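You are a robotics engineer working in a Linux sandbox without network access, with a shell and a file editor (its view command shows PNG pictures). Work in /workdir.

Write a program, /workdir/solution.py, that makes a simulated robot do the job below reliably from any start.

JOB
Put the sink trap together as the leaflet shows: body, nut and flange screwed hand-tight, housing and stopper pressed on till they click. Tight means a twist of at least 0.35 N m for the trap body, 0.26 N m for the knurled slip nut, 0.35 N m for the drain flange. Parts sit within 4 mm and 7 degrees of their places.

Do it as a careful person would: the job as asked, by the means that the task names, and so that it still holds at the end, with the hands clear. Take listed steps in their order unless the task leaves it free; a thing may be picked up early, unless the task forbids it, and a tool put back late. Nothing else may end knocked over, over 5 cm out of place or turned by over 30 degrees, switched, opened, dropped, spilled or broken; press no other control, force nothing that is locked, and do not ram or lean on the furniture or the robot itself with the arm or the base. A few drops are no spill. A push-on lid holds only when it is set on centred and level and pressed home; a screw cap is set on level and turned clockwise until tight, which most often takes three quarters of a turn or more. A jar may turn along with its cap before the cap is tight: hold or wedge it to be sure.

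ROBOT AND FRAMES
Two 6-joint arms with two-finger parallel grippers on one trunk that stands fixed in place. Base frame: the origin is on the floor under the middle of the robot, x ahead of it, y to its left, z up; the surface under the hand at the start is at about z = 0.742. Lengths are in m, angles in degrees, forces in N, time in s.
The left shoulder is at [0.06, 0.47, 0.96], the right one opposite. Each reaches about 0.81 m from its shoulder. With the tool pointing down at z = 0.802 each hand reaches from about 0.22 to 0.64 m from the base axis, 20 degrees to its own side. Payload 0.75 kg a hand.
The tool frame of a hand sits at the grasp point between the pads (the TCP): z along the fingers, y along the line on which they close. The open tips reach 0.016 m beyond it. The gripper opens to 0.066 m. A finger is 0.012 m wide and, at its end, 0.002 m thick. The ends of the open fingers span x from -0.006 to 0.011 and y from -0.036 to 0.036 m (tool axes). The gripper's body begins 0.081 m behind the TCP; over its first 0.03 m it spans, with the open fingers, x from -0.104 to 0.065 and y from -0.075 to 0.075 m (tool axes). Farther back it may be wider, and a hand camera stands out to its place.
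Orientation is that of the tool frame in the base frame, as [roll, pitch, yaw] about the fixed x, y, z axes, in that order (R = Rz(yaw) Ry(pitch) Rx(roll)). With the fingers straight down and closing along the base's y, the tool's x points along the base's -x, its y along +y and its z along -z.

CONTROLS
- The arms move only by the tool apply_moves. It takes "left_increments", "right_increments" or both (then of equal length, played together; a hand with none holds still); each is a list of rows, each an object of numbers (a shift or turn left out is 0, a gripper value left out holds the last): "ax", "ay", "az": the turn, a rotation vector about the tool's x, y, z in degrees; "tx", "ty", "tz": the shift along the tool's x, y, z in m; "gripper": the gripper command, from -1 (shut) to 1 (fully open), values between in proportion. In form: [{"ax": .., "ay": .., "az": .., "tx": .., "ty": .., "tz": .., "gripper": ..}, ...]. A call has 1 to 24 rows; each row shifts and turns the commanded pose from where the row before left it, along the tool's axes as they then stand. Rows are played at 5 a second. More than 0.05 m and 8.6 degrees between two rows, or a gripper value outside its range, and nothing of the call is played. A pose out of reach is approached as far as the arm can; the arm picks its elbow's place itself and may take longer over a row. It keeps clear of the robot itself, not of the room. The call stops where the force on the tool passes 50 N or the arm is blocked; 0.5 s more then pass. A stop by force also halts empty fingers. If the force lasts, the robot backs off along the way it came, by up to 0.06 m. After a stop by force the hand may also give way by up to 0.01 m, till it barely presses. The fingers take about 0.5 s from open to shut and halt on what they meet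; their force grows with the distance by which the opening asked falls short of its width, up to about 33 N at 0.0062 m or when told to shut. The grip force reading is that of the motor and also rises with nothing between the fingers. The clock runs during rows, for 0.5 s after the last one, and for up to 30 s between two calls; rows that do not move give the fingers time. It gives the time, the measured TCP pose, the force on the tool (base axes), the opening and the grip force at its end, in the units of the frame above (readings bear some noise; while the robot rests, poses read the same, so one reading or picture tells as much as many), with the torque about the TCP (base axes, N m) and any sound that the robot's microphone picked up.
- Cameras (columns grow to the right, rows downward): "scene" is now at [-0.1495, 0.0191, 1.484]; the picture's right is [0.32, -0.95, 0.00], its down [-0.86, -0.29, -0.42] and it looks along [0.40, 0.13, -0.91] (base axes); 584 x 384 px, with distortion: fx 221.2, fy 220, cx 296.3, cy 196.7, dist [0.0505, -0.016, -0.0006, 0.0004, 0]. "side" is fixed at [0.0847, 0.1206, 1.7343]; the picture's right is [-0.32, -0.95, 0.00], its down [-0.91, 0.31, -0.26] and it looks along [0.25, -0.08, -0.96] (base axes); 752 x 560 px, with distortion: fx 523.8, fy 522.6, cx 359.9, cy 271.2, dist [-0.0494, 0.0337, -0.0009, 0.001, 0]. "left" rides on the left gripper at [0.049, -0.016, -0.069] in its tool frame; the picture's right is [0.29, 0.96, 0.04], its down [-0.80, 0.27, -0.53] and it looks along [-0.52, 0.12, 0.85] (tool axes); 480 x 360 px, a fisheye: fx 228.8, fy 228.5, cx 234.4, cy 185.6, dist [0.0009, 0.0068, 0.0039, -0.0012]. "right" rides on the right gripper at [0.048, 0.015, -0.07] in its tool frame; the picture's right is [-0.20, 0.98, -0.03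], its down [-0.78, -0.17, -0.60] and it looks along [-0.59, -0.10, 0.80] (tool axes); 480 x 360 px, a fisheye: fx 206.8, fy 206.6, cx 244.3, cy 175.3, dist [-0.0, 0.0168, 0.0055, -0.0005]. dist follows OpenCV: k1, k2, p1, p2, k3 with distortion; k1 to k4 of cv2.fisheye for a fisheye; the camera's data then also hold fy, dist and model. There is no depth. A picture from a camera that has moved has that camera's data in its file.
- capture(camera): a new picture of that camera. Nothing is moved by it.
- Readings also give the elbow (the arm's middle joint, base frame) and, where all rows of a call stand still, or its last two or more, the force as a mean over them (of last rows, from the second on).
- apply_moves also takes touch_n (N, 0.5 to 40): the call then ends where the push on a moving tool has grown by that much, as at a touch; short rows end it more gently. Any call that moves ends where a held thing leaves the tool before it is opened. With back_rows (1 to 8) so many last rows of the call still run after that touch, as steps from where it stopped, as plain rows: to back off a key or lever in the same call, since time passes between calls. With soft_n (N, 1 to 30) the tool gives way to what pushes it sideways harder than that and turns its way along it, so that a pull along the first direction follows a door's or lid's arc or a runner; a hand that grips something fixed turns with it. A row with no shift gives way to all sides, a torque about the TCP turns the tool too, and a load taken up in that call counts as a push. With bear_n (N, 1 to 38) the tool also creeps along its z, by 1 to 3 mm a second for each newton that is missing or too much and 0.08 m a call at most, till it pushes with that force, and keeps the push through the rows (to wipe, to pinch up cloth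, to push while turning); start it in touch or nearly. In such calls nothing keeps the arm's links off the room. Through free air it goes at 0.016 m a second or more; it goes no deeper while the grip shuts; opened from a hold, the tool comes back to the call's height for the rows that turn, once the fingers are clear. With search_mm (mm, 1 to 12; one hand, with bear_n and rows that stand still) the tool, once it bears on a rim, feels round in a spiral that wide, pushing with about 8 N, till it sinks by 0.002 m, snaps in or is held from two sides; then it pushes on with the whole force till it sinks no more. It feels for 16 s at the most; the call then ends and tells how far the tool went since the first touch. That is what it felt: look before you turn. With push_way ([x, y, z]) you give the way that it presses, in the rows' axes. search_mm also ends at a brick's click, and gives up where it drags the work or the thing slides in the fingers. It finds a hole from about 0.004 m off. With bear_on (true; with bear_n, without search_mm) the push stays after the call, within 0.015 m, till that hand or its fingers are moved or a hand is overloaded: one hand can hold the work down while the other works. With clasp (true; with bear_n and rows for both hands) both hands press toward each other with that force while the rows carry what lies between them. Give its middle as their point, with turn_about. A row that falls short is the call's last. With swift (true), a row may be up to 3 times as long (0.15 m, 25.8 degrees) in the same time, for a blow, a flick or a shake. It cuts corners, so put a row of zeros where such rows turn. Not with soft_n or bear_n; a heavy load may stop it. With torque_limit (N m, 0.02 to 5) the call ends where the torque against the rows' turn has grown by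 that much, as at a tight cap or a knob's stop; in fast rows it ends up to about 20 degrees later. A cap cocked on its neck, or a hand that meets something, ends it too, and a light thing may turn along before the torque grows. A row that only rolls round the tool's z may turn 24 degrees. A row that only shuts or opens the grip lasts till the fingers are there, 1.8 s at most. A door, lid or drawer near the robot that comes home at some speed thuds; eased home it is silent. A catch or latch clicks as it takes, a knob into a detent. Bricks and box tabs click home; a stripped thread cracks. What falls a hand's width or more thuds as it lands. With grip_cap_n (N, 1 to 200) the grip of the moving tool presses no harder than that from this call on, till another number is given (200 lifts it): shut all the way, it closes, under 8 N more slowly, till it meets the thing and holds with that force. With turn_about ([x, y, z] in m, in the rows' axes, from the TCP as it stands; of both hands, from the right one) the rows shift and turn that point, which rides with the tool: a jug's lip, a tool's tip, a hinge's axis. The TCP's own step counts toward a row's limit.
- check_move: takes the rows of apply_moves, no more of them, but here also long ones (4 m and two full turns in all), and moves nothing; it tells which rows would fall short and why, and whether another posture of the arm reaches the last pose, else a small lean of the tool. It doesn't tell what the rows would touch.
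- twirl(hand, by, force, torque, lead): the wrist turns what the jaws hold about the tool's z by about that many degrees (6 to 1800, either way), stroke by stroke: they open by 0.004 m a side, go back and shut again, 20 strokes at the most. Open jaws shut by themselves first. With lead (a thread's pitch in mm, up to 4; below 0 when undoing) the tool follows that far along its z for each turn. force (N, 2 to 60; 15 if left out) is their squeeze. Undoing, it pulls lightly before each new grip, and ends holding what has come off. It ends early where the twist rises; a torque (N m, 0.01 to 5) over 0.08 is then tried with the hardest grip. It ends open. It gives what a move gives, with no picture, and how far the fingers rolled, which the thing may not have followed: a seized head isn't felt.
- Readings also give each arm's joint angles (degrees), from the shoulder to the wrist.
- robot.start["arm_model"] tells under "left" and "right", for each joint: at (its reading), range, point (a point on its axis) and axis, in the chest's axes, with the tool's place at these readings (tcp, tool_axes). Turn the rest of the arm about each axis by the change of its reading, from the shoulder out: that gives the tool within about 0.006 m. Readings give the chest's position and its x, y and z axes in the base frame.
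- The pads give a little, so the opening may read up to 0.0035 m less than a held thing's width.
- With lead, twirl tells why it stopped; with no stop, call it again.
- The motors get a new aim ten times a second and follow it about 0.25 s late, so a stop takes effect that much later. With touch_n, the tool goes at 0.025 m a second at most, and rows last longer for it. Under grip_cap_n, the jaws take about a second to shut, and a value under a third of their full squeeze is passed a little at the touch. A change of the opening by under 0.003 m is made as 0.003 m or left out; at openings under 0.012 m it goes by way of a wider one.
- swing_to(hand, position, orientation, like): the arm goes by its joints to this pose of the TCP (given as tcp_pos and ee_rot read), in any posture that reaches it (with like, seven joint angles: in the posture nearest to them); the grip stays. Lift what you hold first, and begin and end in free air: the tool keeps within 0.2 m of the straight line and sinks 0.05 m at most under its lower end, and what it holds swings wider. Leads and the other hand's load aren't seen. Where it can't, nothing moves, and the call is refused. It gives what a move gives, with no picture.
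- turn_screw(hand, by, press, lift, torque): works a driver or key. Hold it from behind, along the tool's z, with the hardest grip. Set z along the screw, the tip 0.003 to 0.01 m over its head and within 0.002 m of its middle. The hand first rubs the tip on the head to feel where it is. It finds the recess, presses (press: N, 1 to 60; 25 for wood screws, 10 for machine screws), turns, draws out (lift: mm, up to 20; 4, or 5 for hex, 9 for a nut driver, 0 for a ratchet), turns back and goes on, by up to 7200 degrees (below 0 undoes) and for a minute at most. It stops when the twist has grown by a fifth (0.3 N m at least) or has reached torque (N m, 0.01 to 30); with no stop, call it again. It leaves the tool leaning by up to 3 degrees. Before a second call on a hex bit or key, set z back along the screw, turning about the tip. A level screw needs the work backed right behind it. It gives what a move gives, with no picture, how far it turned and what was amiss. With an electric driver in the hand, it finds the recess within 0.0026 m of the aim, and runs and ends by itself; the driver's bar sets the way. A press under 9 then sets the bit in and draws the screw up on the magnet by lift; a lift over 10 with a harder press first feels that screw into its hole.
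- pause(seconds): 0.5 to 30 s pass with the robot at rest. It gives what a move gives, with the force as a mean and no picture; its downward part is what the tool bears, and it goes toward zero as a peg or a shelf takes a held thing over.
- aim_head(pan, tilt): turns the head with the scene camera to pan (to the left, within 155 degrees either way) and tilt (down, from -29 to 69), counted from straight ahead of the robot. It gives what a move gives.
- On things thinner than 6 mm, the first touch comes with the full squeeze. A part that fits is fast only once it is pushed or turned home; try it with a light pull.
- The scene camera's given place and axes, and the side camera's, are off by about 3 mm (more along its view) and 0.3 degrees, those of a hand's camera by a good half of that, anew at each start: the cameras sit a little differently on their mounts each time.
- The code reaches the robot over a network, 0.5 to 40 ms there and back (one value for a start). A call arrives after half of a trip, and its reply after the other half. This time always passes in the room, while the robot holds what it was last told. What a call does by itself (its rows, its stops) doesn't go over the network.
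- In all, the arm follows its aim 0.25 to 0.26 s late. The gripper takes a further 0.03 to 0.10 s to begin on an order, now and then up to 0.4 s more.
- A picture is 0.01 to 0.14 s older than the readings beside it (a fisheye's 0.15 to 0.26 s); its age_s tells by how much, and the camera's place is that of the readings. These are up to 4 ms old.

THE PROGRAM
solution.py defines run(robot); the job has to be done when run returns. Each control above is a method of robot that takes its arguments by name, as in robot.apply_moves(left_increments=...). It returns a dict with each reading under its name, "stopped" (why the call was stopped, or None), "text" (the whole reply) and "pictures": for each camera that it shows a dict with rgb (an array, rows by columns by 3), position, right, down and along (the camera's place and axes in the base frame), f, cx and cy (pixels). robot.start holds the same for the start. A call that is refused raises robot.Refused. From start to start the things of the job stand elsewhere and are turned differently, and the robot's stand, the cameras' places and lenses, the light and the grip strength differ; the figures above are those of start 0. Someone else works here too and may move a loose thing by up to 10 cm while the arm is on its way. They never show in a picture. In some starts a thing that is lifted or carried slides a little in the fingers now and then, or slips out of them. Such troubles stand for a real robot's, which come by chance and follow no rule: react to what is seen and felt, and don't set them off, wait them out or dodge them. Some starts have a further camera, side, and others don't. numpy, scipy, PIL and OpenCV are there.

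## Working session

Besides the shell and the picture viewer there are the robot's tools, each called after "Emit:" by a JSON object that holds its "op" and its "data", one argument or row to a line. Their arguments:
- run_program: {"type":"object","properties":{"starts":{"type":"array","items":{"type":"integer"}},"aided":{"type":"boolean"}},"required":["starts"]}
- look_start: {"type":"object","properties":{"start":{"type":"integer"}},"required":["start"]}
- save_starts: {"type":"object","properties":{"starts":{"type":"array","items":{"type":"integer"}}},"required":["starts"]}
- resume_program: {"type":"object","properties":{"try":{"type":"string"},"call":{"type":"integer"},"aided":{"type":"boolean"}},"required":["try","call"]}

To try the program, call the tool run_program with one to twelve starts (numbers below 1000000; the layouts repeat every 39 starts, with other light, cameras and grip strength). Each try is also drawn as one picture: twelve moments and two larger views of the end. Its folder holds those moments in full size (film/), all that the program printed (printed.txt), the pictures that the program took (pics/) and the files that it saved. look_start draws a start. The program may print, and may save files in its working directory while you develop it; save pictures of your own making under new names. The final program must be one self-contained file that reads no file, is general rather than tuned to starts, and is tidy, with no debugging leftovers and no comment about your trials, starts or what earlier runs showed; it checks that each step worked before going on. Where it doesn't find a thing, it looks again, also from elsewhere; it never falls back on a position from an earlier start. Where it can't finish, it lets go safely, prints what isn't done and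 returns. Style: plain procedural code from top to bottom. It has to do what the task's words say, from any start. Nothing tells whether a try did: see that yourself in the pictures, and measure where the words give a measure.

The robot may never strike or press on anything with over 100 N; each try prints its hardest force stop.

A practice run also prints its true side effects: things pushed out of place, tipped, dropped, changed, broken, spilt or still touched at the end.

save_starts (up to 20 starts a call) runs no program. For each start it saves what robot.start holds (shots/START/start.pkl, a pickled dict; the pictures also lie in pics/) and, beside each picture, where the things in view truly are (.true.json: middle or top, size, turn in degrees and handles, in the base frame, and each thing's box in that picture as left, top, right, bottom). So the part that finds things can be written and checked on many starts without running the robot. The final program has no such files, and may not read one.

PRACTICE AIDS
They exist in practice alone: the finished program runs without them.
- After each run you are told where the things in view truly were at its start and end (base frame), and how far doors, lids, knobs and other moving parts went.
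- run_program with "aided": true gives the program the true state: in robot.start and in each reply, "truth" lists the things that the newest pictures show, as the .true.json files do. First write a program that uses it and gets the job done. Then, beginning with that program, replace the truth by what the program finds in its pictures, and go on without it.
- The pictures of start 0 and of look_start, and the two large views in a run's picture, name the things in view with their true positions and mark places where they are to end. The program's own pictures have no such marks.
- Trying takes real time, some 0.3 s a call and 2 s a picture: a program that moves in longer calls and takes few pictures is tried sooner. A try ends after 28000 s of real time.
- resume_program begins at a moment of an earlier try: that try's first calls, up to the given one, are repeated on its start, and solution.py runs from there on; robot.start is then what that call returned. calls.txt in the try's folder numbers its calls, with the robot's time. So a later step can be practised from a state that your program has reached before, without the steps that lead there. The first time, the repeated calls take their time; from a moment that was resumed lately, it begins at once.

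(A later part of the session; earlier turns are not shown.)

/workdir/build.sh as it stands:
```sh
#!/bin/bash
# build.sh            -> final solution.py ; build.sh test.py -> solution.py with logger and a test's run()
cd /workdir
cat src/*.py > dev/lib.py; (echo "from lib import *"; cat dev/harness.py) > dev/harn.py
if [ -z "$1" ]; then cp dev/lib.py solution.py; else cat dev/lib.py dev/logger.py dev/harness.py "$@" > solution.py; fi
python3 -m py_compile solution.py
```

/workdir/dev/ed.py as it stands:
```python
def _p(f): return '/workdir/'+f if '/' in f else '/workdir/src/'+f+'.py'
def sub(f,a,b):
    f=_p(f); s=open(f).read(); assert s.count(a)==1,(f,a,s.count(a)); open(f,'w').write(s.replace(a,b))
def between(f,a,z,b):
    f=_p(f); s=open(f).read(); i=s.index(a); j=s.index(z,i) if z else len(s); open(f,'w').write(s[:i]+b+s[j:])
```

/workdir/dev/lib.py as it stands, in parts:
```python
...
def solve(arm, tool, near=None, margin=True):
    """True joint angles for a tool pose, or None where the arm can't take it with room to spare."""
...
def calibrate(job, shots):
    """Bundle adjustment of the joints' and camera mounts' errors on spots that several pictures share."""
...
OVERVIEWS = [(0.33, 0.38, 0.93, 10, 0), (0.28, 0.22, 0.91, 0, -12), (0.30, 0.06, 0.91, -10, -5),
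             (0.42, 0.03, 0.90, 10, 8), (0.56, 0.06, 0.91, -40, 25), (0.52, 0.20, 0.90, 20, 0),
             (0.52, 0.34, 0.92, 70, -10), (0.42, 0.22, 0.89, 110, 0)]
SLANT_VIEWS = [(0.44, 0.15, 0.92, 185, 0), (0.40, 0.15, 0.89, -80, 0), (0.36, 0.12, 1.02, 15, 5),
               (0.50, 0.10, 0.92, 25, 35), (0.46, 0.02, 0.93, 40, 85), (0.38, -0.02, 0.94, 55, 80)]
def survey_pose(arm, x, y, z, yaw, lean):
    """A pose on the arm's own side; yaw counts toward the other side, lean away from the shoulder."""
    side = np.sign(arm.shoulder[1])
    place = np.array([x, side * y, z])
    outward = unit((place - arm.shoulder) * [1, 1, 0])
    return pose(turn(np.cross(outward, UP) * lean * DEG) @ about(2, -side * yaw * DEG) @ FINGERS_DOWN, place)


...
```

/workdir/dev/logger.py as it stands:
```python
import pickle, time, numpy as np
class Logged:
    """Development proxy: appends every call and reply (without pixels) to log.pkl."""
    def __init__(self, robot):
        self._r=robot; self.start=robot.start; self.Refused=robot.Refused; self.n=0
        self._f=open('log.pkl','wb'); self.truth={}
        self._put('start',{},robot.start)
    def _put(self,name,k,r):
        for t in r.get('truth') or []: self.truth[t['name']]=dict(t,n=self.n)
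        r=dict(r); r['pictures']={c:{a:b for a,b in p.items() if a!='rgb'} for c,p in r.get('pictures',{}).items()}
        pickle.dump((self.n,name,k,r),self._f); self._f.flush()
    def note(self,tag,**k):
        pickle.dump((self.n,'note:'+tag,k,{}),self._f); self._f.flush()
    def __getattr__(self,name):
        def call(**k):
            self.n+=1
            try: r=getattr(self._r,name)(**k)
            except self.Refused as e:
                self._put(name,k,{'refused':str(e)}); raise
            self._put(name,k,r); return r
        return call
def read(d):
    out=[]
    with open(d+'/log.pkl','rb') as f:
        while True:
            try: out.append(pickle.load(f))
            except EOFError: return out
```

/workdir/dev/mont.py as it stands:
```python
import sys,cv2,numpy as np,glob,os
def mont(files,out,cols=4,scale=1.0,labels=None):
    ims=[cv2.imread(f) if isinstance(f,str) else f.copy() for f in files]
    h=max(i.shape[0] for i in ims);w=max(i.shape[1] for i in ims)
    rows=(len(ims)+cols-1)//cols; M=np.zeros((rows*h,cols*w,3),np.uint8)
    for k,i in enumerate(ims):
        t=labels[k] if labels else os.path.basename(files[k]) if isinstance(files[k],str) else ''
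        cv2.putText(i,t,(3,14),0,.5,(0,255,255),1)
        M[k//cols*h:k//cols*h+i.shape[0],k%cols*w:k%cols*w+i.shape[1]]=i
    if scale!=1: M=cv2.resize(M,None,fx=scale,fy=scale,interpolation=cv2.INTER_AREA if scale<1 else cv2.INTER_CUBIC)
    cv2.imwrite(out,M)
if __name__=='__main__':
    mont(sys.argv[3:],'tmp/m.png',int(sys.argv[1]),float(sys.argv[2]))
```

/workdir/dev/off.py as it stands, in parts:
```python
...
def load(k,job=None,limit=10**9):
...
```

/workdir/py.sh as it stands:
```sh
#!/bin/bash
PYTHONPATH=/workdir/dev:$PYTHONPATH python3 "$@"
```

Emit:
{"op": "run_program", "data": {
  "starts": [19,17,14],
  "aided": true
}}

```text
start 19: the program ran to its end; ended at 739 s after 542 calls; force stops 0; side effects: none; picture: runs/061_start19/film.png
truly, at the start (base frame, m): trap cup middle [0.532, 0.097, 0.774], turned 62.0 degrees; hair strainer middle [0.508, 0.293, 0.776], turned -22.0 degrees; black gasket middle [0.41, 0.316, 0.757], turned -84.0 degrees; inlet pipe middle [0.385, 0.055, 0.785], turned -159.0 degrees; blue slip washer middle [0.405, 0.231, 0.759], turned -97.0 degrees; red basin seal middle [0.409, 0.146, 0.759], turned 81.0 degrees; trap body middle [0.332, -0.042, 0.776], turned 69.0 degrees; knurled slip nut middle [0.321, -0.163, 0.757], turned 102.0 degrees; brass drain housing middle [0.553, -0.192, 0.767], turned -169.0 degrees; drain flange middle [0.445, -0.169, 0.758], turned -106.0 degrees; pop-up stopper middle [0.446, -0.253, 0.761], turned -4.0 degrees; plumbing board middle [0.472, 0.029, 0.749], turned -91.0 degrees
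truly, at the end (base frame, m): trap cup middle [0.532, 0.097, 0.774], turned 62.0 degrees; hair strainer middle [0.508, 0.293, 0.776], turned -22.0 degrees; black gasket middle [0.378, -0.119, 0.749], turned -96.0 degrees; inlet pipe middle [0.386, 0.055, 0.785], turned -159.0 degrees; blue slip washer middle [0.381, -0.204, 0.751], turned 22.0 degrees; red basin seal middle [0.454, -0.084, 0.751], turned 180.0 degrees; trap body middle [0.332, -0.042, 0.776], turned 69.0 degrees; knurled slip nut middle [0.321, -0.163, 0.757], turned 102.0 degrees; brass drain housing middle [0.553, -0.191, 0.767], turned -169.0 degrees; drain flange middle [0.445, -0.169, 0.758], turned -106.0 degrees; pop-up stopper middle [0.446, -0.253, 0.761], turned -4.0 degrees; plumbing board middle [0.472, 0.029, 0.749], turned -91.0 degrees; sink trap leaflet middle [0.786, 0.036, 0.875], turned -89.0 degrees
off [ 3.98  0.59  4.69] worst 2.7 scale 0.998 checkpoint 88
checkpoint 138
  gasket on flange @180 true tilt 25 seen 25 err 1 cost 1 lean 10 held tilt 26/25 gasket: the right arm was stopped: stopped in row 1 (right hand): the held thing left the tool; the commanded pose is now the measured one
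   at call 213
  gasket on flange @259 true tilt 0 seen 0 err 1 flat
checkpoint 327
  washer on flange @369 true tilt 34 seen 34 err 1 cost 2 lean 20 held tilt 34/33 OK
checkpoint 464
  seal on flange @506 true tilt 28 seen 29 err 1 cost 2 lean 20 held tilt 28/29 OK

start 17: the program ran to its end; ended at 746 s after 570 calls; force stops 0; side effects: none; picture: runs/061_start17/film.png
truly, at the start (base frame, m): trap cup middle [0.343, 0.1, 0.764], turned 19.0 degrees; hair strainer middle [0.5, 0.225, 0.766], turned 108.0 degrees; black gasket middle [0.339, 0.404, 0.747], turned -85.0 degrees; inlet pipe middle [0.435, 0.264, 0.776], turned -44.0 degrees; blue slip washer middle [0.349, 0.324, 0.749], turned -98.0 degrees; red basin seal middle [0.352, 0.242, 0.749], turned -87.0 degrees; trap body middle [0.568, 0.065, 0.766], turned -17.0 degrees; knurled slip nut middle [0.321, -0.007, 0.747], turned 76.0 degrees; brass drain housing middle [0.469, -0.055, 0.758], turned 59.0 degrees; drain flange middle [0.409, 0.015, 0.749], turned 85.0 degrees; pop-up stopper middle [0.395, -0.204, 0.752], turned -178.0 degrees; plumbing board middle [0.431, 0.129, 0.739], turned -85.0 degrees
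truly, at the end (base frame, m): trap cup middle [0.344, 0.1, 0.764], turned 19.0 degrees; hair strainer middle [0.5, 0.225, 0.766], turned 108.0 degrees; black gasket middle [0.415, 0.17, 0.739], turned 105.0 degrees; inlet pipe middle [0.435, 0.264, 0.776], turned -44.0 degrees; blue slip washer middle [0.368, -0.108, 0.741], turned -144.0 degrees; red basin seal middle [0.443, -0.125, 0.741], turned 87.0 degrees; trap body middle [0.568, 0.065, 0.766], turned -17.0 degrees; knurled slip nut middle [0.321, -0.007, 0.747], turned 76.0 degrees; brass drain housing middle [0.469, -0.056, 0.758], turned 60.0 degrees; drain flange middle [0.409, 0.015, 0.749], turned 85.0 degrees; pop-up stopper middle [0.395, -0.204, 0.752], turned -178.0 degrees; plumbing board middle [0.431, 0.129, 0.739], turned -85.0 degrees; coral towel middle [0.663, -0.388, 0.753], its own corners [[0.613, -0.279, 0.738], [0.583, -0.389, 0.738], [0.573, -0.51, 0.739], [0.646, -0.295, 0.774]], 29% lying open; sink trap leaflet middle [0.741, 0.124, 0.864], turned -91.0 degrees
off [ 5.54  3.75  0.13] worst 5.9 scale 1.025 checkpoint 88
checkpoint 134
  gasket on housing @176 true tilt 43 seen 43 err 1 cost 6 lean 20 held tilt 44/44 OK
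checkpoint 269
  washer on stopper @311 true tilt 41 seen 42 err 3 cost 3 lean 10 washer: the washer doesn't show in the fingers
   at call 333
  washer on stopper @396 true tilt 42 seen 44 err 3 cost 3 lean 10 held tilt 45/47 OK
checkpoint 487
  seal on stopper @529 true tilt 30 seen 31 err 3 cost 1 lean 10 held tilt 29/30 OK

start 14: the program ran to its end; ended at 684 s after 514 calls; force stops 0; side effects: none; picture: runs/061_start14/film.png
truly, at the start (base frame, m): trap cup middle [0.595, 0.117, 0.777], turned -171.0 degrees; hair strainer middle [0.364, 0.324, 0.779], turned 9.0 degrees; black gasket middle [0.421, 0.443, 0.762], turned -68.0 degrees; inlet pipe middle [0.502, 0.076, 0.788], turned 76.0 degrees; blue slip washer middle [0.423, 0.353, 0.763], turned 100.0 degrees; red basin seal middle [0.434, 0.274, 0.764], turned -89.0 degrees; trap body middle [0.388, 0.158, 0.779], turned 90.0 degrees; knurled slip nut middle [0.59, 0.017, 0.761], turned 56.0 degrees; brass drain housing middle [0.632, -0.086, 0.771], turned 44.0 degrees; drain flange middle [0.423, 0.027, 0.762], turned -91.0 degrees; pop-up stopper middle [0.44, -0.18, 0.765], turned -119.0 degrees; plumbing board middle [0.506, 0.151, 0.753], turned -86.0 degrees
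truly, at the end (base frame, m): trap cup middle [0.595, 0.117, 0.777], turned -171.0 degrees; hair strainer middle [0.364, 0.324, 0.779], turned 9.0 degrees; black gasket middle [0.438, -0.084, 0.754], turned 104.0 degrees; inlet pipe middle [0.502, 0.076, 0.788], turned 76.0 degrees; blue slip washer middle [0.512, -0.13, 0.755], turned -157.0 degrees; red basin seal middle [0.473, 0.2, 0.756], turned 109.0 degrees; trap body middle [0.388, 0.158, 0.779], turned 90.0 degrees; knurled slip nut middle [0.59, 0.017, 0.761], turned 56.0 degrees; brass drain housing middle [0.632, -0.086, 0.771], turned 44.0 degrees; drain flange middle [0.423, 0.028, 0.762], turned -93.0 degrees; pop-up stopper middle [0.441, -0.18, 0.765], turned -119.0 degrees; plumbing board middle [0.506, 0.151, 0.753], turned -86.0 degrees; sink trap leaflet middle [0.825, 0.176, 0.879], turned -87.0 degrees; coral towel middle [0.727, -0.371, 0.768], its own corners [[0.68, -0.261, 0.752], [0.648, -0.371, 0.753], [0.635, -0.491, 0.754], [0.713, -0.278, 0.789]], 29% lying open
off [-2.52  3.03 -2.20] worst 4.9 scale 0.958 checkpoint 88
checkpoint 136
  gasket on stopper @178 true tilt 30 seen 29 err 5 cost 2 lean 10 held tilt 30/30 OK
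checkpoint 275
  washer on stopper @317 true tilt 44 seen 45 err 5 cost 4 lean 0 held tilt 44/45 OK
checkpoint 409
  seal on flange @451 true tilt 32 seen 31 err 3 cost 1 lean 10 held tilt 30/31 OK
```

View /workdir/runs/059_start59/film.png

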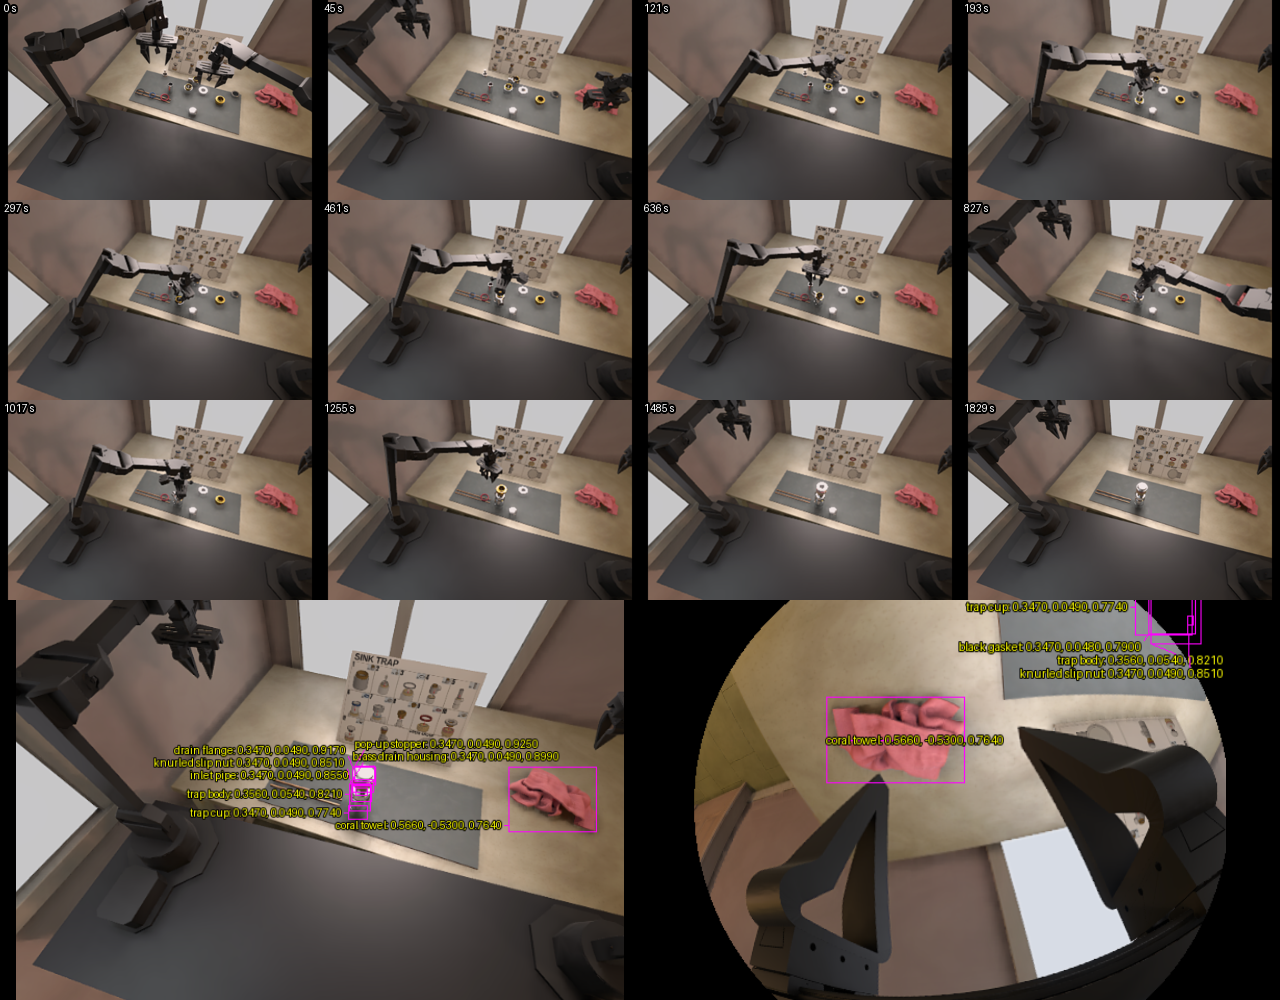

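```bash
cd /workdir && grep -n 'trace' src/*.py | cut -c1-110; grep -n 'job.reply\|\.share' src/*.py | cut -c1-100; awk 'length>120 && !/trace/{print FILENAME":"FNR": "length}' src/*.py; cat > tmp/c9.py <<'E'
from off import *
for k in sys.argv[1:]:
    job,shots=load(k,limit=28); r=calibrate(job,shots); print(k,len(r.points),'%.2f'%r.miss,r.count.min(),np.median(r.count))
for up in (.02,.03):
    print(up,[[i for i,(x,y,z,a,b) in enumerate(OVERVIEWS+SLANT_VIEWS) if solve(arm,survey_pose(arm,x-up,y,z+up,a,b)) is None] for arm in job.arms])
E
./py.sh tmp/c9.py 59_25 59_54 59_57
```

```text
src/55_find.py:160:            trace_found(job, trial)
src/55_find.py:209:    trace_found(job, trial)
src/55_find.py:234:    trace_found(job, *trials)
src/55_find.py:245:    trace(job, job.worker, "shows on trap", score, (top.frame[:3, 3] - on_axis(job, 0)) / M
src/60_moves.py:132:        trace(job, arm, "down", step, miss, lag / MM)
src/70_look.py:51:    trace_fit(job, shots, parts, before, score)
src/70_look.py:158:    trace_fit(job, shots, [best], ring.frame, score)
src/75_grasp.py:80:    trace(job, arm, "shut", grip_width(job, part, level))
src/75_grasp.py:90:    trace(job, arm, "===== take " + part.name + " " + arm.name, grasp.lean / DEG, grasp.yaw
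src/80_build.py:58:    trace(job, arm, "rests", left / MM)
src/80_build.py:71:    trace(job, arm, "hooked", miss_of(arm, entry) / MM, free_side(arm, yaw))
src/80_build.py:126:    trace(job, job.worker, "seated", height_of(job, part.frame[:3, 3]) - STEPS[part.name].
src/80_build.py:145:    trace(job, arm, "reached", height)
src/80_build.py:155:    trace(job, arm, "bear", force)
src/80_build.py:172:    trace(job, arm, "ring spread")
src/80_build.py:187:    trace(job, arm, "ring felt", felt)
src/80_build.py:202:        trace(job, job.worker, "ring seen", lift, length(slope), np.arctan2(*slope[::-1]) 
src/80_build.py:293:    trace(job, arm, "turn", part.turned / DEG, arm.read[5] / DEG, (arm.aim - arm.read)[5] 
src/90_run.py:30:        trace_trouble(job, trouble)
src/90_run.py:51:        trace_done(job, part)
src/20_arm.py:99:    job.reply = reply
src/55_find.py:121:            trial.share = coloured_share(job, views, trial)
src/55_find.py:122:            trial.merit -= 0.5 * max(0.7 - trial.share, 0)
src/40_parts.py:61: 123
src/55_find.py:86: 122
59_25 604 0.21 1.0 84.0
59_54 610 0.22 3.0 86.5
59_57 305 0.20 1.0 33.0
0.02 [[], []]
0.03 [[], []]
```

```bash
cd /workdir && cat > tmp/e.py <<'E'
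import sys; sys.path.insert(0,'/workdir/dev')
from ed import *
between('10_math','def wrap','def heading','')
E
python3 tmp/e.py; echo 'def wrap(a): return (a+np.pi)%(2*np.pi)-np.pi' >> dev/harness.py; ./build.sh tmp/t0.py
```

```text
(no output)
```

Emit:
{"op": "run_program", "data": {
  "starts": [58,60,61,62,63,64,39,40,41,42],
  "aided": true
}}

```text
start 58: the program ran to its end; ended at 1971 s after 1655 calls; force stops 0; side effects: none; picture: runs/062_start58/film.png
truly, at the start (base frame, m): trap cup middle [0.532, 0.097, 0.774], turned 62.0 degrees; hair strainer middle [0.508, 0.293, 0.776], turned -22.0 degrees; black gasket middle [0.41, 0.316, 0.757], turned -84.0 degrees; inlet pipe middle [0.385, 0.055, 0.785], turned -159.0 degrees; blue slip washer middle [0.405, 0.231, 0.759], turned -97.0 degrees; red basin seal middle [0.409, 0.146, 0.759], turned 81.0 degrees; trap body middle [0.332, -0.042, 0.776], turned 69.0 degrees; knurled slip nut middle [0.321, -0.163, 0.757], turned 102.0 degrees; brass drain housing middle [0.553, -0.192, 0.767], turned -169.0 degrees; drain flange middle [0.445, -0.169, 0.758], turned -106.0 degrees; pop-up stopper middle [0.446, -0.253, 0.761], turned -4.0 degrees; plumbing board middle [0.472, 0.029, 0.749], turned -91.0 degrees
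truly, at the end (base frame, m): trap cup middle [0.393, -0.077, 0.774], turned -171.0 degrees; hair strainer middle [0.395, -0.077, 0.784], turned 174.0 degrees; black gasket middle [0.393, -0.076, 0.789], turned -141.0 degrees; inlet pipe middle [0.393, -0.077, 0.852], turned -75.0 degrees; blue slip washer middle [0.394, -0.077, 0.849], turned -167.0 degrees; red basin seal middle [0.393, -0.076, 0.912], turned -60.0 degrees; trap body middle [0.387, -0.069, 0.819], turned 41.0 degrees; knurled slip nut middle [0.393, -0.077, 0.848], turned 63.0 degrees; brass drain housing middle [0.393, -0.077, 0.895], turned -146.0 degrees; drain flange middle [0.393, -0.077, 0.912], turned 35.0 degrees; pop-up stopper middle [0.393, -0.077, 0.921], turned 15.0 degrees; coral towel middle [0.649, -0.512, 0.763], its own corners [[0.61, -0.398, 0.748], [0.57, -0.505, 0.748], [0.548, -0.624, 0.749], [0.641, -0.418, 0.784]], 29% lying open
off [ 5.28  0.72  5.62] worst 2.9 scale 1.002 checkpoint 88
cup done at 160 s checkpoint 130
strainer done at 236 s checkpoint 190
gasket done at 367 s checkpoint 288
body done at 664 s checkpoint 535
pipe done at 728 s checkpoint 593
washer done at 1070 s checkpoint 888
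nut done at 1412 s checkpoint 1189
housing done at 1499 s checkpoint 1268
seal done at 1646 s checkpoint 1381
flange done at 1881 s checkpoint 1580
stopper done at 1956 s checkpoint 1647
The trap is put together.

start 60: the program ran to its end; ended at 2187 s after 1843 calls; force stops 0; side effects: none; picture: runs/062_start60/film.png
truly, at the start (base frame, m): trap cup middle [0.395, 0.06, 0.767], turned 23.0 degrees; hair strainer middle [0.498, 0.035, 0.769], turned 154.0 degrees; black gasket middle [0.397, 0.349, 0.751], turned 91.0 degrees; inlet pipe middle [0.504, 0.222, 0.778], turned -51.0 degrees; blue slip washer middle [0.391, 0.256, 0.752], turned 77.0 degrees; red basin seal middle [0.397, 0.172, 0.753], turned 81.0 degrees; trap body middle [0.343, -0.057, 0.769], turned -155.0 degrees; knurled slip nut middle [0.305, 0.07, 0.749], turned -6.0 degrees; brass drain housing middle [0.542, -0.135, 0.761], turned -12.0 degrees; drain flange middle [0.603, -0.001, 0.752], turned -110.0 degrees; pop-up stopper middle [0.404, -0.276, 0.755], turned -28.0 degrees; plumbing board middle [0.462, 0.055, 0.743], turned -91.0 degrees
truly, at the end (base frame, m): trap cup middle [0.401, 0.076, 0.767], turned 13.0 degrees; hair strainer middle [0.4, 0.075, 0.777], turned 123.0 degrees; black gasket middle [0.401, 0.077, 0.782], turned 52.0 degrees; inlet pipe middle [0.401, 0.076, 0.843], turned -83.0 degrees; blue slip washer middle [0.401, 0.076, 0.841], turned 47.0 degrees; red basin seal middle [0.402, 0.077, 0.901], turned 96.0 degrees; trap body middle [0.408, 0.083, 0.811], turned -44.0 degrees; knurled slip nut middle [0.401, 0.076, 0.839], turned -14.0 degrees; brass drain housing middle [0.401, 0.076, 0.885], turned 35.0 degrees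; drain flange middle [0.401, 0.076, 0.901], turned 76.0 degrees; pop-up stopper middle [0.401, 0.076, 0.909], turned 165.0 degrees; coral towel middle [0.634, -0.486, 0.758], its own corners [[0.596, -0.372, 0.742], [0.555, -0.478, 0.743], [0.532, -0.597, 0.744], [0.627, -0.392, 0.779]], 29% lying open
off [ 2.54 -0.65  0.02] worst 2.1 scale 0.972 checkpoint 88
cup done at 155 s checkpoint 129
strainer done at 210 s checkpoint 184
gasket done at 328 s checkpoint 294
body done at 635 s checkpoint 564
pipe done at 693 s checkpoint 620
washer done at 774 s checkpoint 694
nut: the left arm was stopped: stopped in row 6 (left hand): the held thing left the tool; the commanded pose is now the measured one
   at call 718
nut: the left arm was stopped: stopped in row 15 (left hand): the held thing left the tool; the commanded pose is now the measured one
   at call 789
nut: the left arm was stopped: stopped in row 12 (left hand): the held thing left the tool; the commanded pose is now the measured one
   at call 1098
nut done at 1503 s checkpoint 1247
housing done at 1605 s checkpoint 1334
seal done at 1695 s checkpoint 1418
flange done at 2074 s checkpoint 1763
stopper done at 2173 s checkpoint 1835
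The trap is put together.

start 61: the program ran to its end; ended at 1805 s after 1538 calls; force stops 0; side effects: none; picture: runs/062_start61/film.png
truly, at the start (base frame, m): trap cup middle [0.404, 0.019, 0.782], turned 116.0 degrees; hair strainer middle [0.484, 0.093, 0.784], turned -124.0 degrees; black gasket middle [0.42, 0.279, 0.764], turned 114.0 degrees; inlet pipe middle [0.573, 0.08, 0.794], turned 111.0 degrees; blue slip washer middle [0.417, 0.195, 0.766], turned 107.0 degrees; red basin seal middle [0.415, 0.118, 0.766], turned 5.0 degrees; trap body middle [0.57, -0.163, 0.784], turned -34.0 degrees; knurled slip nut middle [0.597, -0.013, 0.764], turned 164.0 degrees; brass drain housing middle [0.511, -0.288, 0.775], turned 41.0 degrees; drain flange middle [0.484, -0.163, 0.766], turned -25.0 degrees; pop-up stopper middle [0.346, -0.056, 0.769], turned -164.0 degrees; plumbing board middle [0.463, -0.008, 0.756], turned -94.0 degrees
truly, at the end (base frame, m): trap cup middle [0.407, -0.104, 0.782], turned -19.0 degrees; hair strainer middle [0.406, -0.104, 0.792], turned 78.0 degrees; black gasket middle [0.407, -0.103, 0.798], turned 157.0 degrees; inlet pipe middle [0.407, -0.103, 0.863], turned 62.0 degrees; blue slip washer middle [0.407, -0.104, 0.861], turned -86.0 degrees; red basin seal middle [0.408, -0.104, 0.926], turned 11.0 degrees; trap body middle [0.398, -0.109, 0.829], turned 123.0 degrees; knurled slip nut middle [0.407, -0.104, 0.859], turned 81.0 degrees; brass drain housing middle [0.407, -0.103, 0.908], turned 68.0 degrees; drain flange middle [0.407, -0.103, 0.926], turned 96.0 degrees; pop-up stopper middle [0.407, -0.103, 0.934], turned -83.0 degrees; coral towel middle [0.612, -0.554,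 0.771], its own corners [[0.58, -0.438, 0.755], [0.533, -0.543, 0.756], [0.504, -0.66, 0.757], [0.61, -0.46, 0.792]], 29% lying open
off [-2.41  3.15  0.63] worst 1.9 scale 1.040 checkpoint 88
cup done at 157 s checkpoint 131
strainer done at 234 s checkpoint 190
gasket done at 365 s checkpoint 291
body done at 669 s checkpoint 555
pipe done at 748 s checkpoint 615
washer done at 860 s checkpoint 697
nut done at 1220 s checkpoint 1010
housing done at 1306 s checkpoint 1091
seal done at 1391 s checkpoint 1161
flange done at 1700 s checkpoint 1455
stopper done at 1789 s checkpoint 1530
The trap is put together.

start 62: the program ran to its end; ended at 1883 s after 1632 calls; force stops 0; side effects: none; picture: runs/062_start62/film.png
truly, at the start (base frame, m): trap cup middle [0.571, 0.043, 0.771], turned -38.0 degrees; hair strainer middle [0.601, 0.262, 0.773], turned 29.0 degrees; black gasket middle [0.436, 0.344, 0.754], turned -89.0 degrees; inlet pipe middle [0.367, 0.077, 0.783], turned -172.0 degrees; blue slip washer middle [0.422, 0.262, 0.755], turned 92.0 degrees; red basin seal middle [0.429, 0.173, 0.756], turned -59.0 degrees; trap body middle [0.581, -0.04, 0.773], turned -35.0 degrees; knurled slip nut middle [0.32, 0.004, 0.754], turned 98.0 degrees; brass drain housing middle [0.421, -0.042, 0.764], turned -83.0 degrees; drain flange middle [0.547, -0.202, 0.755], turned -40.0 degrees; pop-up stopper middle [0.397, -0.316, 0.752], turned 67.0 degrees; plumbing board middle [0.469, 0.061, 0.745], turned -97.0 degrees
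truly, at the end (base frame, m): trap cup middle [0.447, 0.097, 0.771], turned -113.0 degrees; hair strainer middle [0.447, 0.098, 0.781], turned -4.0 degrees; black gasket middle [0.447, 0.097, 0.787], turned -107.0 degrees; inlet pipe middle [0.448, 0.097, 0.851], turned 128.0 degrees; blue slip washer middle [0.447, 0.097, 0.848], turned 126.0 degrees; red basin seal middle [0.448, 0.097, 0.912], turned -57.0 degrees; trap body middle [0.437, 0.096, 0.817], turned 93.0 degrees; knurled slip nut middle [0.447, 0.097, 0.846], turned -165.0 degrees; brass drain housing middle [0.448, 0.097, 0.894], turned -111.0 degrees; drain flange middle [0.448, 0.097, 0.912], turned -140.0 degrees; pop-up stopper middle [0.448, 0.097, 0.92], turned -97.0 degrees; coral towel middle [0.593, -0.492, 0.76], its own corners [[0.566, -0.375, 0.745], [0.515, -0.477, 0.745], [0.481, -0.593, 0.746], [0.595, -0.398, 0.781]], 29% lying open
off [-0.36  3.29  3.63] worst 4.0 scale 1.016 checkpoint 88
cup done at 158 s checkpoint 130
strainer done at 219 s checkpoint 188
gasket done at 320 s checkpoint 286
body: the body doesn't show where it was
   at call 292
body done at 733 s checkpoint 606
pipe done at 794 s checkpoint 663
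washer done at 881 s checkpoint 743
nut done at 1254 s checkpoint 1090
housing done at 1341 s checkpoint 1170
seal done at 1419 s checkpoint 1239
flange done at 1768 s checkpoint 1551
stopper done at 1869 s checkpoint 1624
The trap is put together.

start 63: the program ran to its end; ended at 1974 s after 1652 calls; force stops 0; side effects: none; picture: runs/062_start63/film.png
truly, at the start (base frame, m): trap cup middle [0.376, 0.073, 0.777], turned -36.0 degrees; hair strainer middle [0.47, 0.161, 0.779], turned 158.0 degrees; black gasket middle [0.401, 0.381, 0.759], turned -67.0 degrees; inlet pipe middle [0.347, 0.175, 0.79], turned 62.0 degrees; blue slip washer middle [0.398, 0.295, 0.761], turned 106.0 degrees; red basin seal middle [0.404, 0.207, 0.761], turned 92.0 degrees; trap body middle [0.611, 0.117, 0.779], turned -180.0 degrees; knurled slip nut middle [0.325, -0.071, 0.759], turned 14.0 degrees; brass drain housing middle [0.548, -0.059, 0.77], turned 35.0 degrees; drain flange middle [0.476, -0.037, 0.761], turned 47.0 degrees; pop-up stopper middle [0.531, -0.212, 0.764], turned 72.0 degrees; plumbing board middle [0.465, 0.098, 0.75], turned -91.0 degrees
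truly, at the end (base frame, m): trap cup middle [0.36, 0.051, 0.777], turned -39.0 degrees; hair strainer middle [0.36, 0.052, 0.788], turned 111.0 degrees; black gasket middle [0.359, 0.051, 0.794], turned -115.0 degrees; inlet pipe middle [0.36, 0.052, 0.861], turned 38.0 degrees; blue slip washer middle [0.36, 0.051, 0.858], turned 53.0 degrees; red basin seal middle [0.36, 0.052, 0.925], turned 106.0 degrees; trap body middle [0.365, 0.061, 0.825], turned -29.0 degrees; knurled slip nut middle [0.36, 0.051, 0.856], turned 142.0 degrees; brass drain housing middle [0.36, 0.052, 0.907], turned 77.0 degrees; drain flange middle [0.36, 0.052, 0.925], turned -117.0 degrees; pop-up stopper middle [0.36, 0.052, 0.934], turned 28.0 degrees; coral towel middle [0.657, -0.435, 0.765], its own corners [[0.617, -0.322, 0.749], [0.578, -0.43, 0.75], [0.558, -0.549, 0.751], [0.648, -0.342, 0.786]], 29% lying open
off [ 0.96  4.14  2.27] worst 3.8 scale 1.076 checkpoint 88
cup done at 154 s checkpoint 130
strainer done at 214 s checkpoint 193
gasket done at 311 s checkpoint 284
body done at 612 s checkpoint 536
pipe done at 674 s checkpoint 594
washer done at 756 s checkpoint 669
nut done at 1121 s checkpoint 978
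housing: the right arm was stopped: stopped in row 7 (right hand): the held thing left the tool; the commanded pose is now the measured one
   at call 1005
housing done at 1335 s checkpoint 1129
seal done at 1422 s checkpoint 1208
flange: the flange doesn't show where it was
   at call 1214
flange done at 1862 s checkpoint 1563
stopper done at 1961 s checkpoint 1644
The trap is put together.

start 64: the program ran to its end; ended at 1785 s after 1472 calls; force stops 0; side effects: none; picture: runs/062_start64/film.png
truly, at the start (base frame, m): trap cup middle [0.499, -0.054, 0.765], turned 65.0 degrees; hair strainer middle [0.583, 0.04, 0.767], turned 73.0 degrees; black gasket middle [0.436, 0.28, 0.75], turned 70.0 degrees; inlet pipe middle [0.624, 0.138, 0.776], turned -144.0 degrees; blue slip washer middle [0.425, 0.2, 0.751], turned 94.0 degrees; red basin seal middle [0.425, 0.112, 0.752], turned 103.0 degrees; trap body middle [0.327, -0.006, 0.766], turned -130.0 degrees; knurled slip nut middle [0.33, -0.123, 0.749], turned -105.0 degrees; brass drain housing middle [0.54, -0.323, 0.759], turned -151.0 degrees; drain flange middle [0.482, -0.16, 0.751], turned -58.0 degrees; pop-up stopper middle [0.598, -0.179, 0.754], turned -100.0 degrees; plumbing board middle [0.48, -0.008, 0.742], turned -94.0 degrees
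truly, at the end (base frame, m): trap cup middle [0.415, -0.093, 0.765], turned 32.0 degrees; hair strainer middle [0.415, -0.091, 0.775], turned 23.0 degrees; black gasket middle [0.415, -0.092, 0.78], turned -147.0 degrees; inlet pipe middle [0.416, -0.092, 0.839], turned 144.0 degrees; blue slip washer middle [0.416, -0.092, 0.836], turned -92.0 degrees; red basin seal middle [0.415, -0.092, 0.895], turned 109.0 degrees; trap body middle [0.424, -0.088, 0.807], turned -64.0 degrees; knurled slip nut middle [0.415, -0.093, 0.835], turned 52.0 degrees; brass drain housing middle [0.416, -0.092, 0.879], turned -122.0 degrees; drain flange middle [0.416, -0.092, 0.895], turned -11.0 degrees; pop-up stopper middle [0.416, -0.092, 0.902], turned -118.0 degrees; coral towel middle [0.627, -0.555, 0.757], its own corners [[0.595, -0.44, 0.741], [0.548, -0.544, 0.742], [0.519, -0.662, 0.743], [0.625, -0.461, 0.778]], 29% lying open
off [-2.32  0.08 -0.76] worst 3.3 scale 0.940 checkpoint 88
cup done at 156 s checkpoint 129
strainer done at 235 s checkpoint 191
gasket done at 351 s checkpoint 277
body done at 627 s checkpoint 516
pipe done at 712 s checkpoint 584
washer done at 837 s checkpoint 679
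nut done at 1157 s checkpoint 955
housing done at 1242 s checkpoint 1033
seal done at 1335 s checkpoint 1112
flange done at 1604 s checkpoint 1348
stopper: the stopper doesn't show where it was
   at call 1352
stopper done at 1770 s checkpoint 1464
The trap is put together.

start 39: the program ran to its end; ended at 1303 s after 775 calls; force stops 0; side effects: none; picture: runs/062_start39/film.png
truly, at the start (base frame, m): trap cup middle [0.411, -0.026, 0.771], turned -52.0 degrees; hair strainer middle [0.386, 0.045, 0.773], turned 58.0 degrees; black gasket middle [0.301, 0.276, 0.756], turned 114.0 degrees; inlet pipe middle [0.368, 0.24, 0.782], turned 89.0 degrees; blue slip washer middle [0.308, 0.193, 0.758], turned -88.0 degrees; red basin seal middle [0.308, 0.115, 0.758], turned 96.0 degrees; trap body middle [0.524, 0.008, 0.773], turned -31.0 degrees; knurled slip nut middle [0.409, -0.141, 0.756], turned -90.0 degrees; brass drain housing middle [0.543, -0.104, 0.763], turned -95.0 degrees; drain flange middle [0.318, -0.085, 0.757], turned 48.0 degrees; pop-up stopper middle [0.338, -0.291, 0.76], turned 163.0 degrees; plumbing board middle [0.38, -0.004, 0.748], turned -88.0 degrees; sink trap leaflet middle [0.721, 0.063, 0.874], turned -86.0 degrees
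truly, at the end (base frame, m): trap cup middle [0.381, 0.034, 0.773], turned -165.0 degrees; hair strainer middle [0.38, 0.05, 0.768], turned -149.0 degrees; black gasket middle [0.377, 0.048, 0.772], turned -163.0 degrees; inlet pipe middle [0.368, 0.24, 0.782], turned 89.0 degrees; blue slip washer middle [0.309, 0.193, 0.758], turned -88.0 degrees; red basin seal middle [0.308, 0.115, 0.758], turned 96.0 degrees; trap body middle [0.36, 0.078, 0.77], turned 12.0 degrees; knurled slip nut middle [0.409, -0.141, 0.756], turned -90.0 degrees; brass drain housing middle [0.543, -0.104, 0.763], turned -95.0 degrees; drain flange middle [0.318, -0.085, 0.757], turned 48.0 degrees; pop-up stopper middle [0.338, -0.291, 0.76], turned 163.0 degrees; coral towel middle [0.593, -0.519, 0.763], its own corners [[0.548, -0.408, 0.748], [0.514, -0.517, 0.748], [0.498, -0.637, 0.749], [0.581, -0.426, 0.784]], 29% lying open
off [-0.98  0.95  2.35] worst 2.6 scale 0.931 checkpoint 88
cup done at 168 s checkpoint 133
strainer done at 222 s checkpoint 187
gasket done at 316 s checkpoint 276
body: the cup doesn't show where it was
   at call 322
body: the pictures don't show the trap standing
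   at call 434
body: the pictures don't show the trap standing
   at call 517
body: the pictures don't show the trap standing
   at call 600
body: the pictures don't show the trap standing
   at call 683
body: the pictures don't show the trap standing
   at call 766
Not done: body, pipe, washer, nut, housing, seal, flange, stopper.

start 40: the program ran to its end; ended at 1946 s after 1582 calls; force stops 0; side effects: none; picture: runs/062_start40/film.png
truly, at the start (base frame, m): trap cup middle [0.413, -0.04, 0.769], turned 99.0 degrees; hair strainer middle [0.474, 0.259, 0.771], turned -78.0 degrees; black gasket middle [0.392, 0.308, 0.753], turned -85.0 degrees; inlet pipe middle [0.456, 0.088, 0.78], turned -97.0 degrees; blue slip washer middle [0.395, 0.222, 0.755], turned 83.0 degrees; red basin seal middle [0.394, 0.13, 0.755], turned 81.0 degrees; trap body middle [0.53, -0.158, 0.771], turned 175.0 degrees; knurled slip nut middle [0.412, -0.152, 0.753], turned 96.0 degrees; brass drain housing middle [0.351, -0.307, 0.763], turned -160.0 degrees; drain flange middle [0.577, -0.009, 0.755], turned -96.0 degrees; pop-up stopper middle [0.564, -0.265, 0.757], turned 59.0 degrees; plumbing board middle [0.459, 0.007, 0.746], turned -90.0 degrees
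truly, at the end (base frame, m): trap cup middle [0.377, -0.062, 0.769], turned -14.0 degrees; hair strainer middle [0.377, -0.062, 0.779], turned -9.0 degrees; black gasket middle [0.377, -0.061, 0.784], turned 90.0 degrees; inlet pipe middle [0.378, -0.062, 0.844], turned -62.0 degrees; blue slip washer middle [0.378, -0.062, 0.841], turned -121.0 degrees; red basin seal middle [0.377, -0.061, 0.901], turned -54.0 degrees; trap body middle [0.377, -0.052, 0.812], turned -1.0 degrees; knurled slip nut middle [0.377, -0.062, 0.84], turned 175.0 degrees; brass drain housing middle [0.378, -0.062, 0.885], turned -138.0 degrees; drain flange middle [0.378, -0.062, 0.901], turned 90.0 degrees; pop-up stopper middle [0.378, -0.062, 0.908], turned 90.0 degrees; coral towel middle [0.645, -0.528, 0.761], its own corners [[0.605, -0.415, 0.745], [0.566, -0.523, 0.746], [0.546, -0.642, 0.747], [0.637, -0.434, 0.782]], 29% lying open
off [-3.38 -0.62 -0.37] worst 2.5 scale 0.952 checkpoint 88
cup: the cup doesn't show where it was
   at call 92
cup done at 250 s checkpoint 180
strainer done at 332 s checkpoint 241
gasket done at 442 s checkpoint 318
body done at 770 s checkpoint 600
pipe done at 851 s checkpoint 661
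washer done at 967 s checkpoint 747
nut done at 1314 s checkpoint 1049
housing done at 1408 s checkpoint 1134
seal done at 1518 s checkpoint 1214
flange done at 1852 s checkpoint 1504
stopper done at 1930 s checkpoint 1574
The trap is put together.

start 41: the program ran to its end; ended at 1735 s after 1494 calls; force stops 0; side effects: none; picture: runs/062_start41/film.png
truly, at the start (base frame, m): trap cup middle [0.419, -0.024, 0.779], turned -100.0 degrees; hair strainer middle [0.484, -0.032, 0.781], turned 93.0 degrees; black gasket middle [0.4, 0.291, 0.76], turned -69.0 degrees; inlet pipe middle [0.552, 0.211, 0.791], turned -22.0 degrees; blue slip washer middle [0.393, 0.201, 0.762], turned 109.0 degrees; red basin seal middle [0.385, 0.122, 0.762], turned -94.0 degrees; trap body middle [0.345, -0.085, 0.781], turned -104.0 degrees; knurled slip nut middle [0.561, 0.022, 0.761], turned 38.0 degrees; brass drain housing middle [0.553, -0.133, 0.772], turned 160.0 degrees; drain flange middle [0.487, -0.179, 0.762], turned -21.0 degrees; pop-up stopper middle [0.274, -0.243, 0.76], turned -157.0 degrees; plumbing board middle [0.442, -0.003, 0.752], turned -94.0 degrees; sink trap leaflet middle [0.754, -0.028, 0.878], turned -91.0 degrees
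truly, at the end (base frame, m): trap cup middle [0.427, -0.093, 0.779], turned 15.0 degrees; hair strainer middle [0.427, -0.093, 0.789], turned -119.0 degrees; black gasket middle [0.427, -0.093, 0.795], turned -98.0 degrees; inlet pipe middle [0.427, -0.092, 0.862], turned -170.0 degrees; blue slip washer middle [0.428, -0.093, 0.859], turned -79.0 degrees; red basin seal middle [0.428, -0.092, 0.925], turned -90.0 degrees; trap body middle [0.416, -0.091, 0.826], turned 82.0 degrees; knurled slip nut middle [0.427, -0.093, 0.857], turned -16.0 degrees; brass drain housing middle [0.427, -0.092, 0.907], turned 125.0 degrees; drain flange middle [0.427, -0.092, 0.925], turned -92.0 degrees; pop-up stopper middle [0.427, -0.092, 0.934], turned 67.0 degrees; coral towel middle [0.594, -0.549, 0.767], its own corners [[0.561, -0.434, 0.752], [0.516, -0.539, 0.752], [0.488, -0.656, 0.753], [0.592, -0.455, 0.788]], 29% lying open
off [ 3.11 -1.11 -0.19] worst 2.4 scale 1.059 checkpoint 88
cup done at 155 s checkpoint 129
strainer done at 211 s checkpoint 186
gasket done at 324 s checkpoint 268
body done at 626 s checkpoint 535
pipe done at 716 s checkpoint 606
washer done at 853 s checkpoint 713
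nut done at 1203 s checkpoint 1017
housing done at 1282 s checkpoint 1092
seal done at 1366 s checkpoint 1165
flange done at 1642 s checkpoint 1418
stopper done at 1719 s checkpoint 1486
The trap is put together.

start 42: the program ran to its end; ended at 2133 s after 1721 calls; force stops 0; side effects: none; picture: runs/062_start42/film.png
truly, at the start (base frame, m): trap cup middle [0.469, 0.057, 0.768], turned 173.0 degrees; hair strainer middle [0.421, -0.045, 0.77], turned -40.0 degrees; black gasket middle [0.376, 0.32, 0.753], turned -92.0 degrees; inlet pipe middle [0.556, 0.24, 0.779], turned 4.0 degrees; blue slip washer middle [0.373, 0.232, 0.754], turned 101.0 degrees; red basin seal middle [0.38, 0.151, 0.754], turned -94.0 degrees; trap body middle [0.533, -0.061, 0.77], turned -4.0 degrees; knurled slip nut middle [0.577, 0.015, 0.752], turned 119.0 degrees; brass drain housing middle [0.316, 0.072, 0.762], turned 29.0 degrees; drain flange middle [0.285, -0.064, 0.747], turned 36.0 degrees; pop-up stopper middle [0.445, -0.314, 0.75], turned 37.0 degrees; plumbing board middle [0.443, 0.036, 0.744], turned -90.0 degrees
truly, at the end (base frame, m): trap cup middle [0.409, 0.072, 0.768], turned 63.0 degrees; hair strainer middle [0.409, 0.071, 0.777], turned -155.0 degrees; black gasket middle [0.409, 0.071, 0.782], turned 140.0 degrees; inlet pipe middle [0.409, 0.072, 0.842], turned -106.0 degrees; blue slip washer middle [0.409, 0.072, 0.84], turned 84.0 degrees; red basin seal middle [0.409, 0.073, 0.899], turned -136.0 degrees; trap body middle [0.406, 0.062, 0.81], turned 164.0 degrees; knurled slip nut middle [0.409, 0.072, 0.838], turned -39.0 degrees; brass drain housing middle [0.409, 0.072, 0.883], turned -47.0 degrees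; drain flange middle [0.409, 0.072, 0.899], turned -27.0 degrees; pop-up stopper middle [0.549, -0.151, 0.756], turned 134.0 degrees; coral towel middle [0.633, -0.498, 0.759], its own corners [[0.593, -0.385, 0.743], [0.554, -0.493, 0.744], [0.535, -0.612, 0.745], [0.624, -0.404, 0.78]], 29% lying open
off [-1.58  3.99  3.74] worst 3.9 scale 0.948 checkpoint 88
cup done at 155 s checkpoint 128
strainer done at 208 s checkpoint 184
gasket: the fingers didn't shut on the gasket
   at call 199
gasket done at 386 s checkpoint 321
body done at 712 s checkpoint 595
pipe done at 771 s checkpoint 654
washer done at 857 s checkpoint 732
nut done at 1187 s checkpoint 1016
housing done at 1266 s checkpoint 1093
seal done at 1352 s checkpoint 1173
flange done at 1675 s checkpoint 1469
stopper: the right arm was stopped: stopped in row 22 (right hand): the held thing left the tool; the commanded pose is now the measured one
   at call 1490
stopper: no hand can take the stopper to its place
   at call 1535
stopper: no hand can take the stopper to its place
   at call 1579
stopper: no hand can take the stopper to its place
   at call 1623
stopper: no hand can take the stopper to its place
   at call 1667
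stopper: no hand can take the stopper to its place
   at call 1712
Not done: stopper.
```

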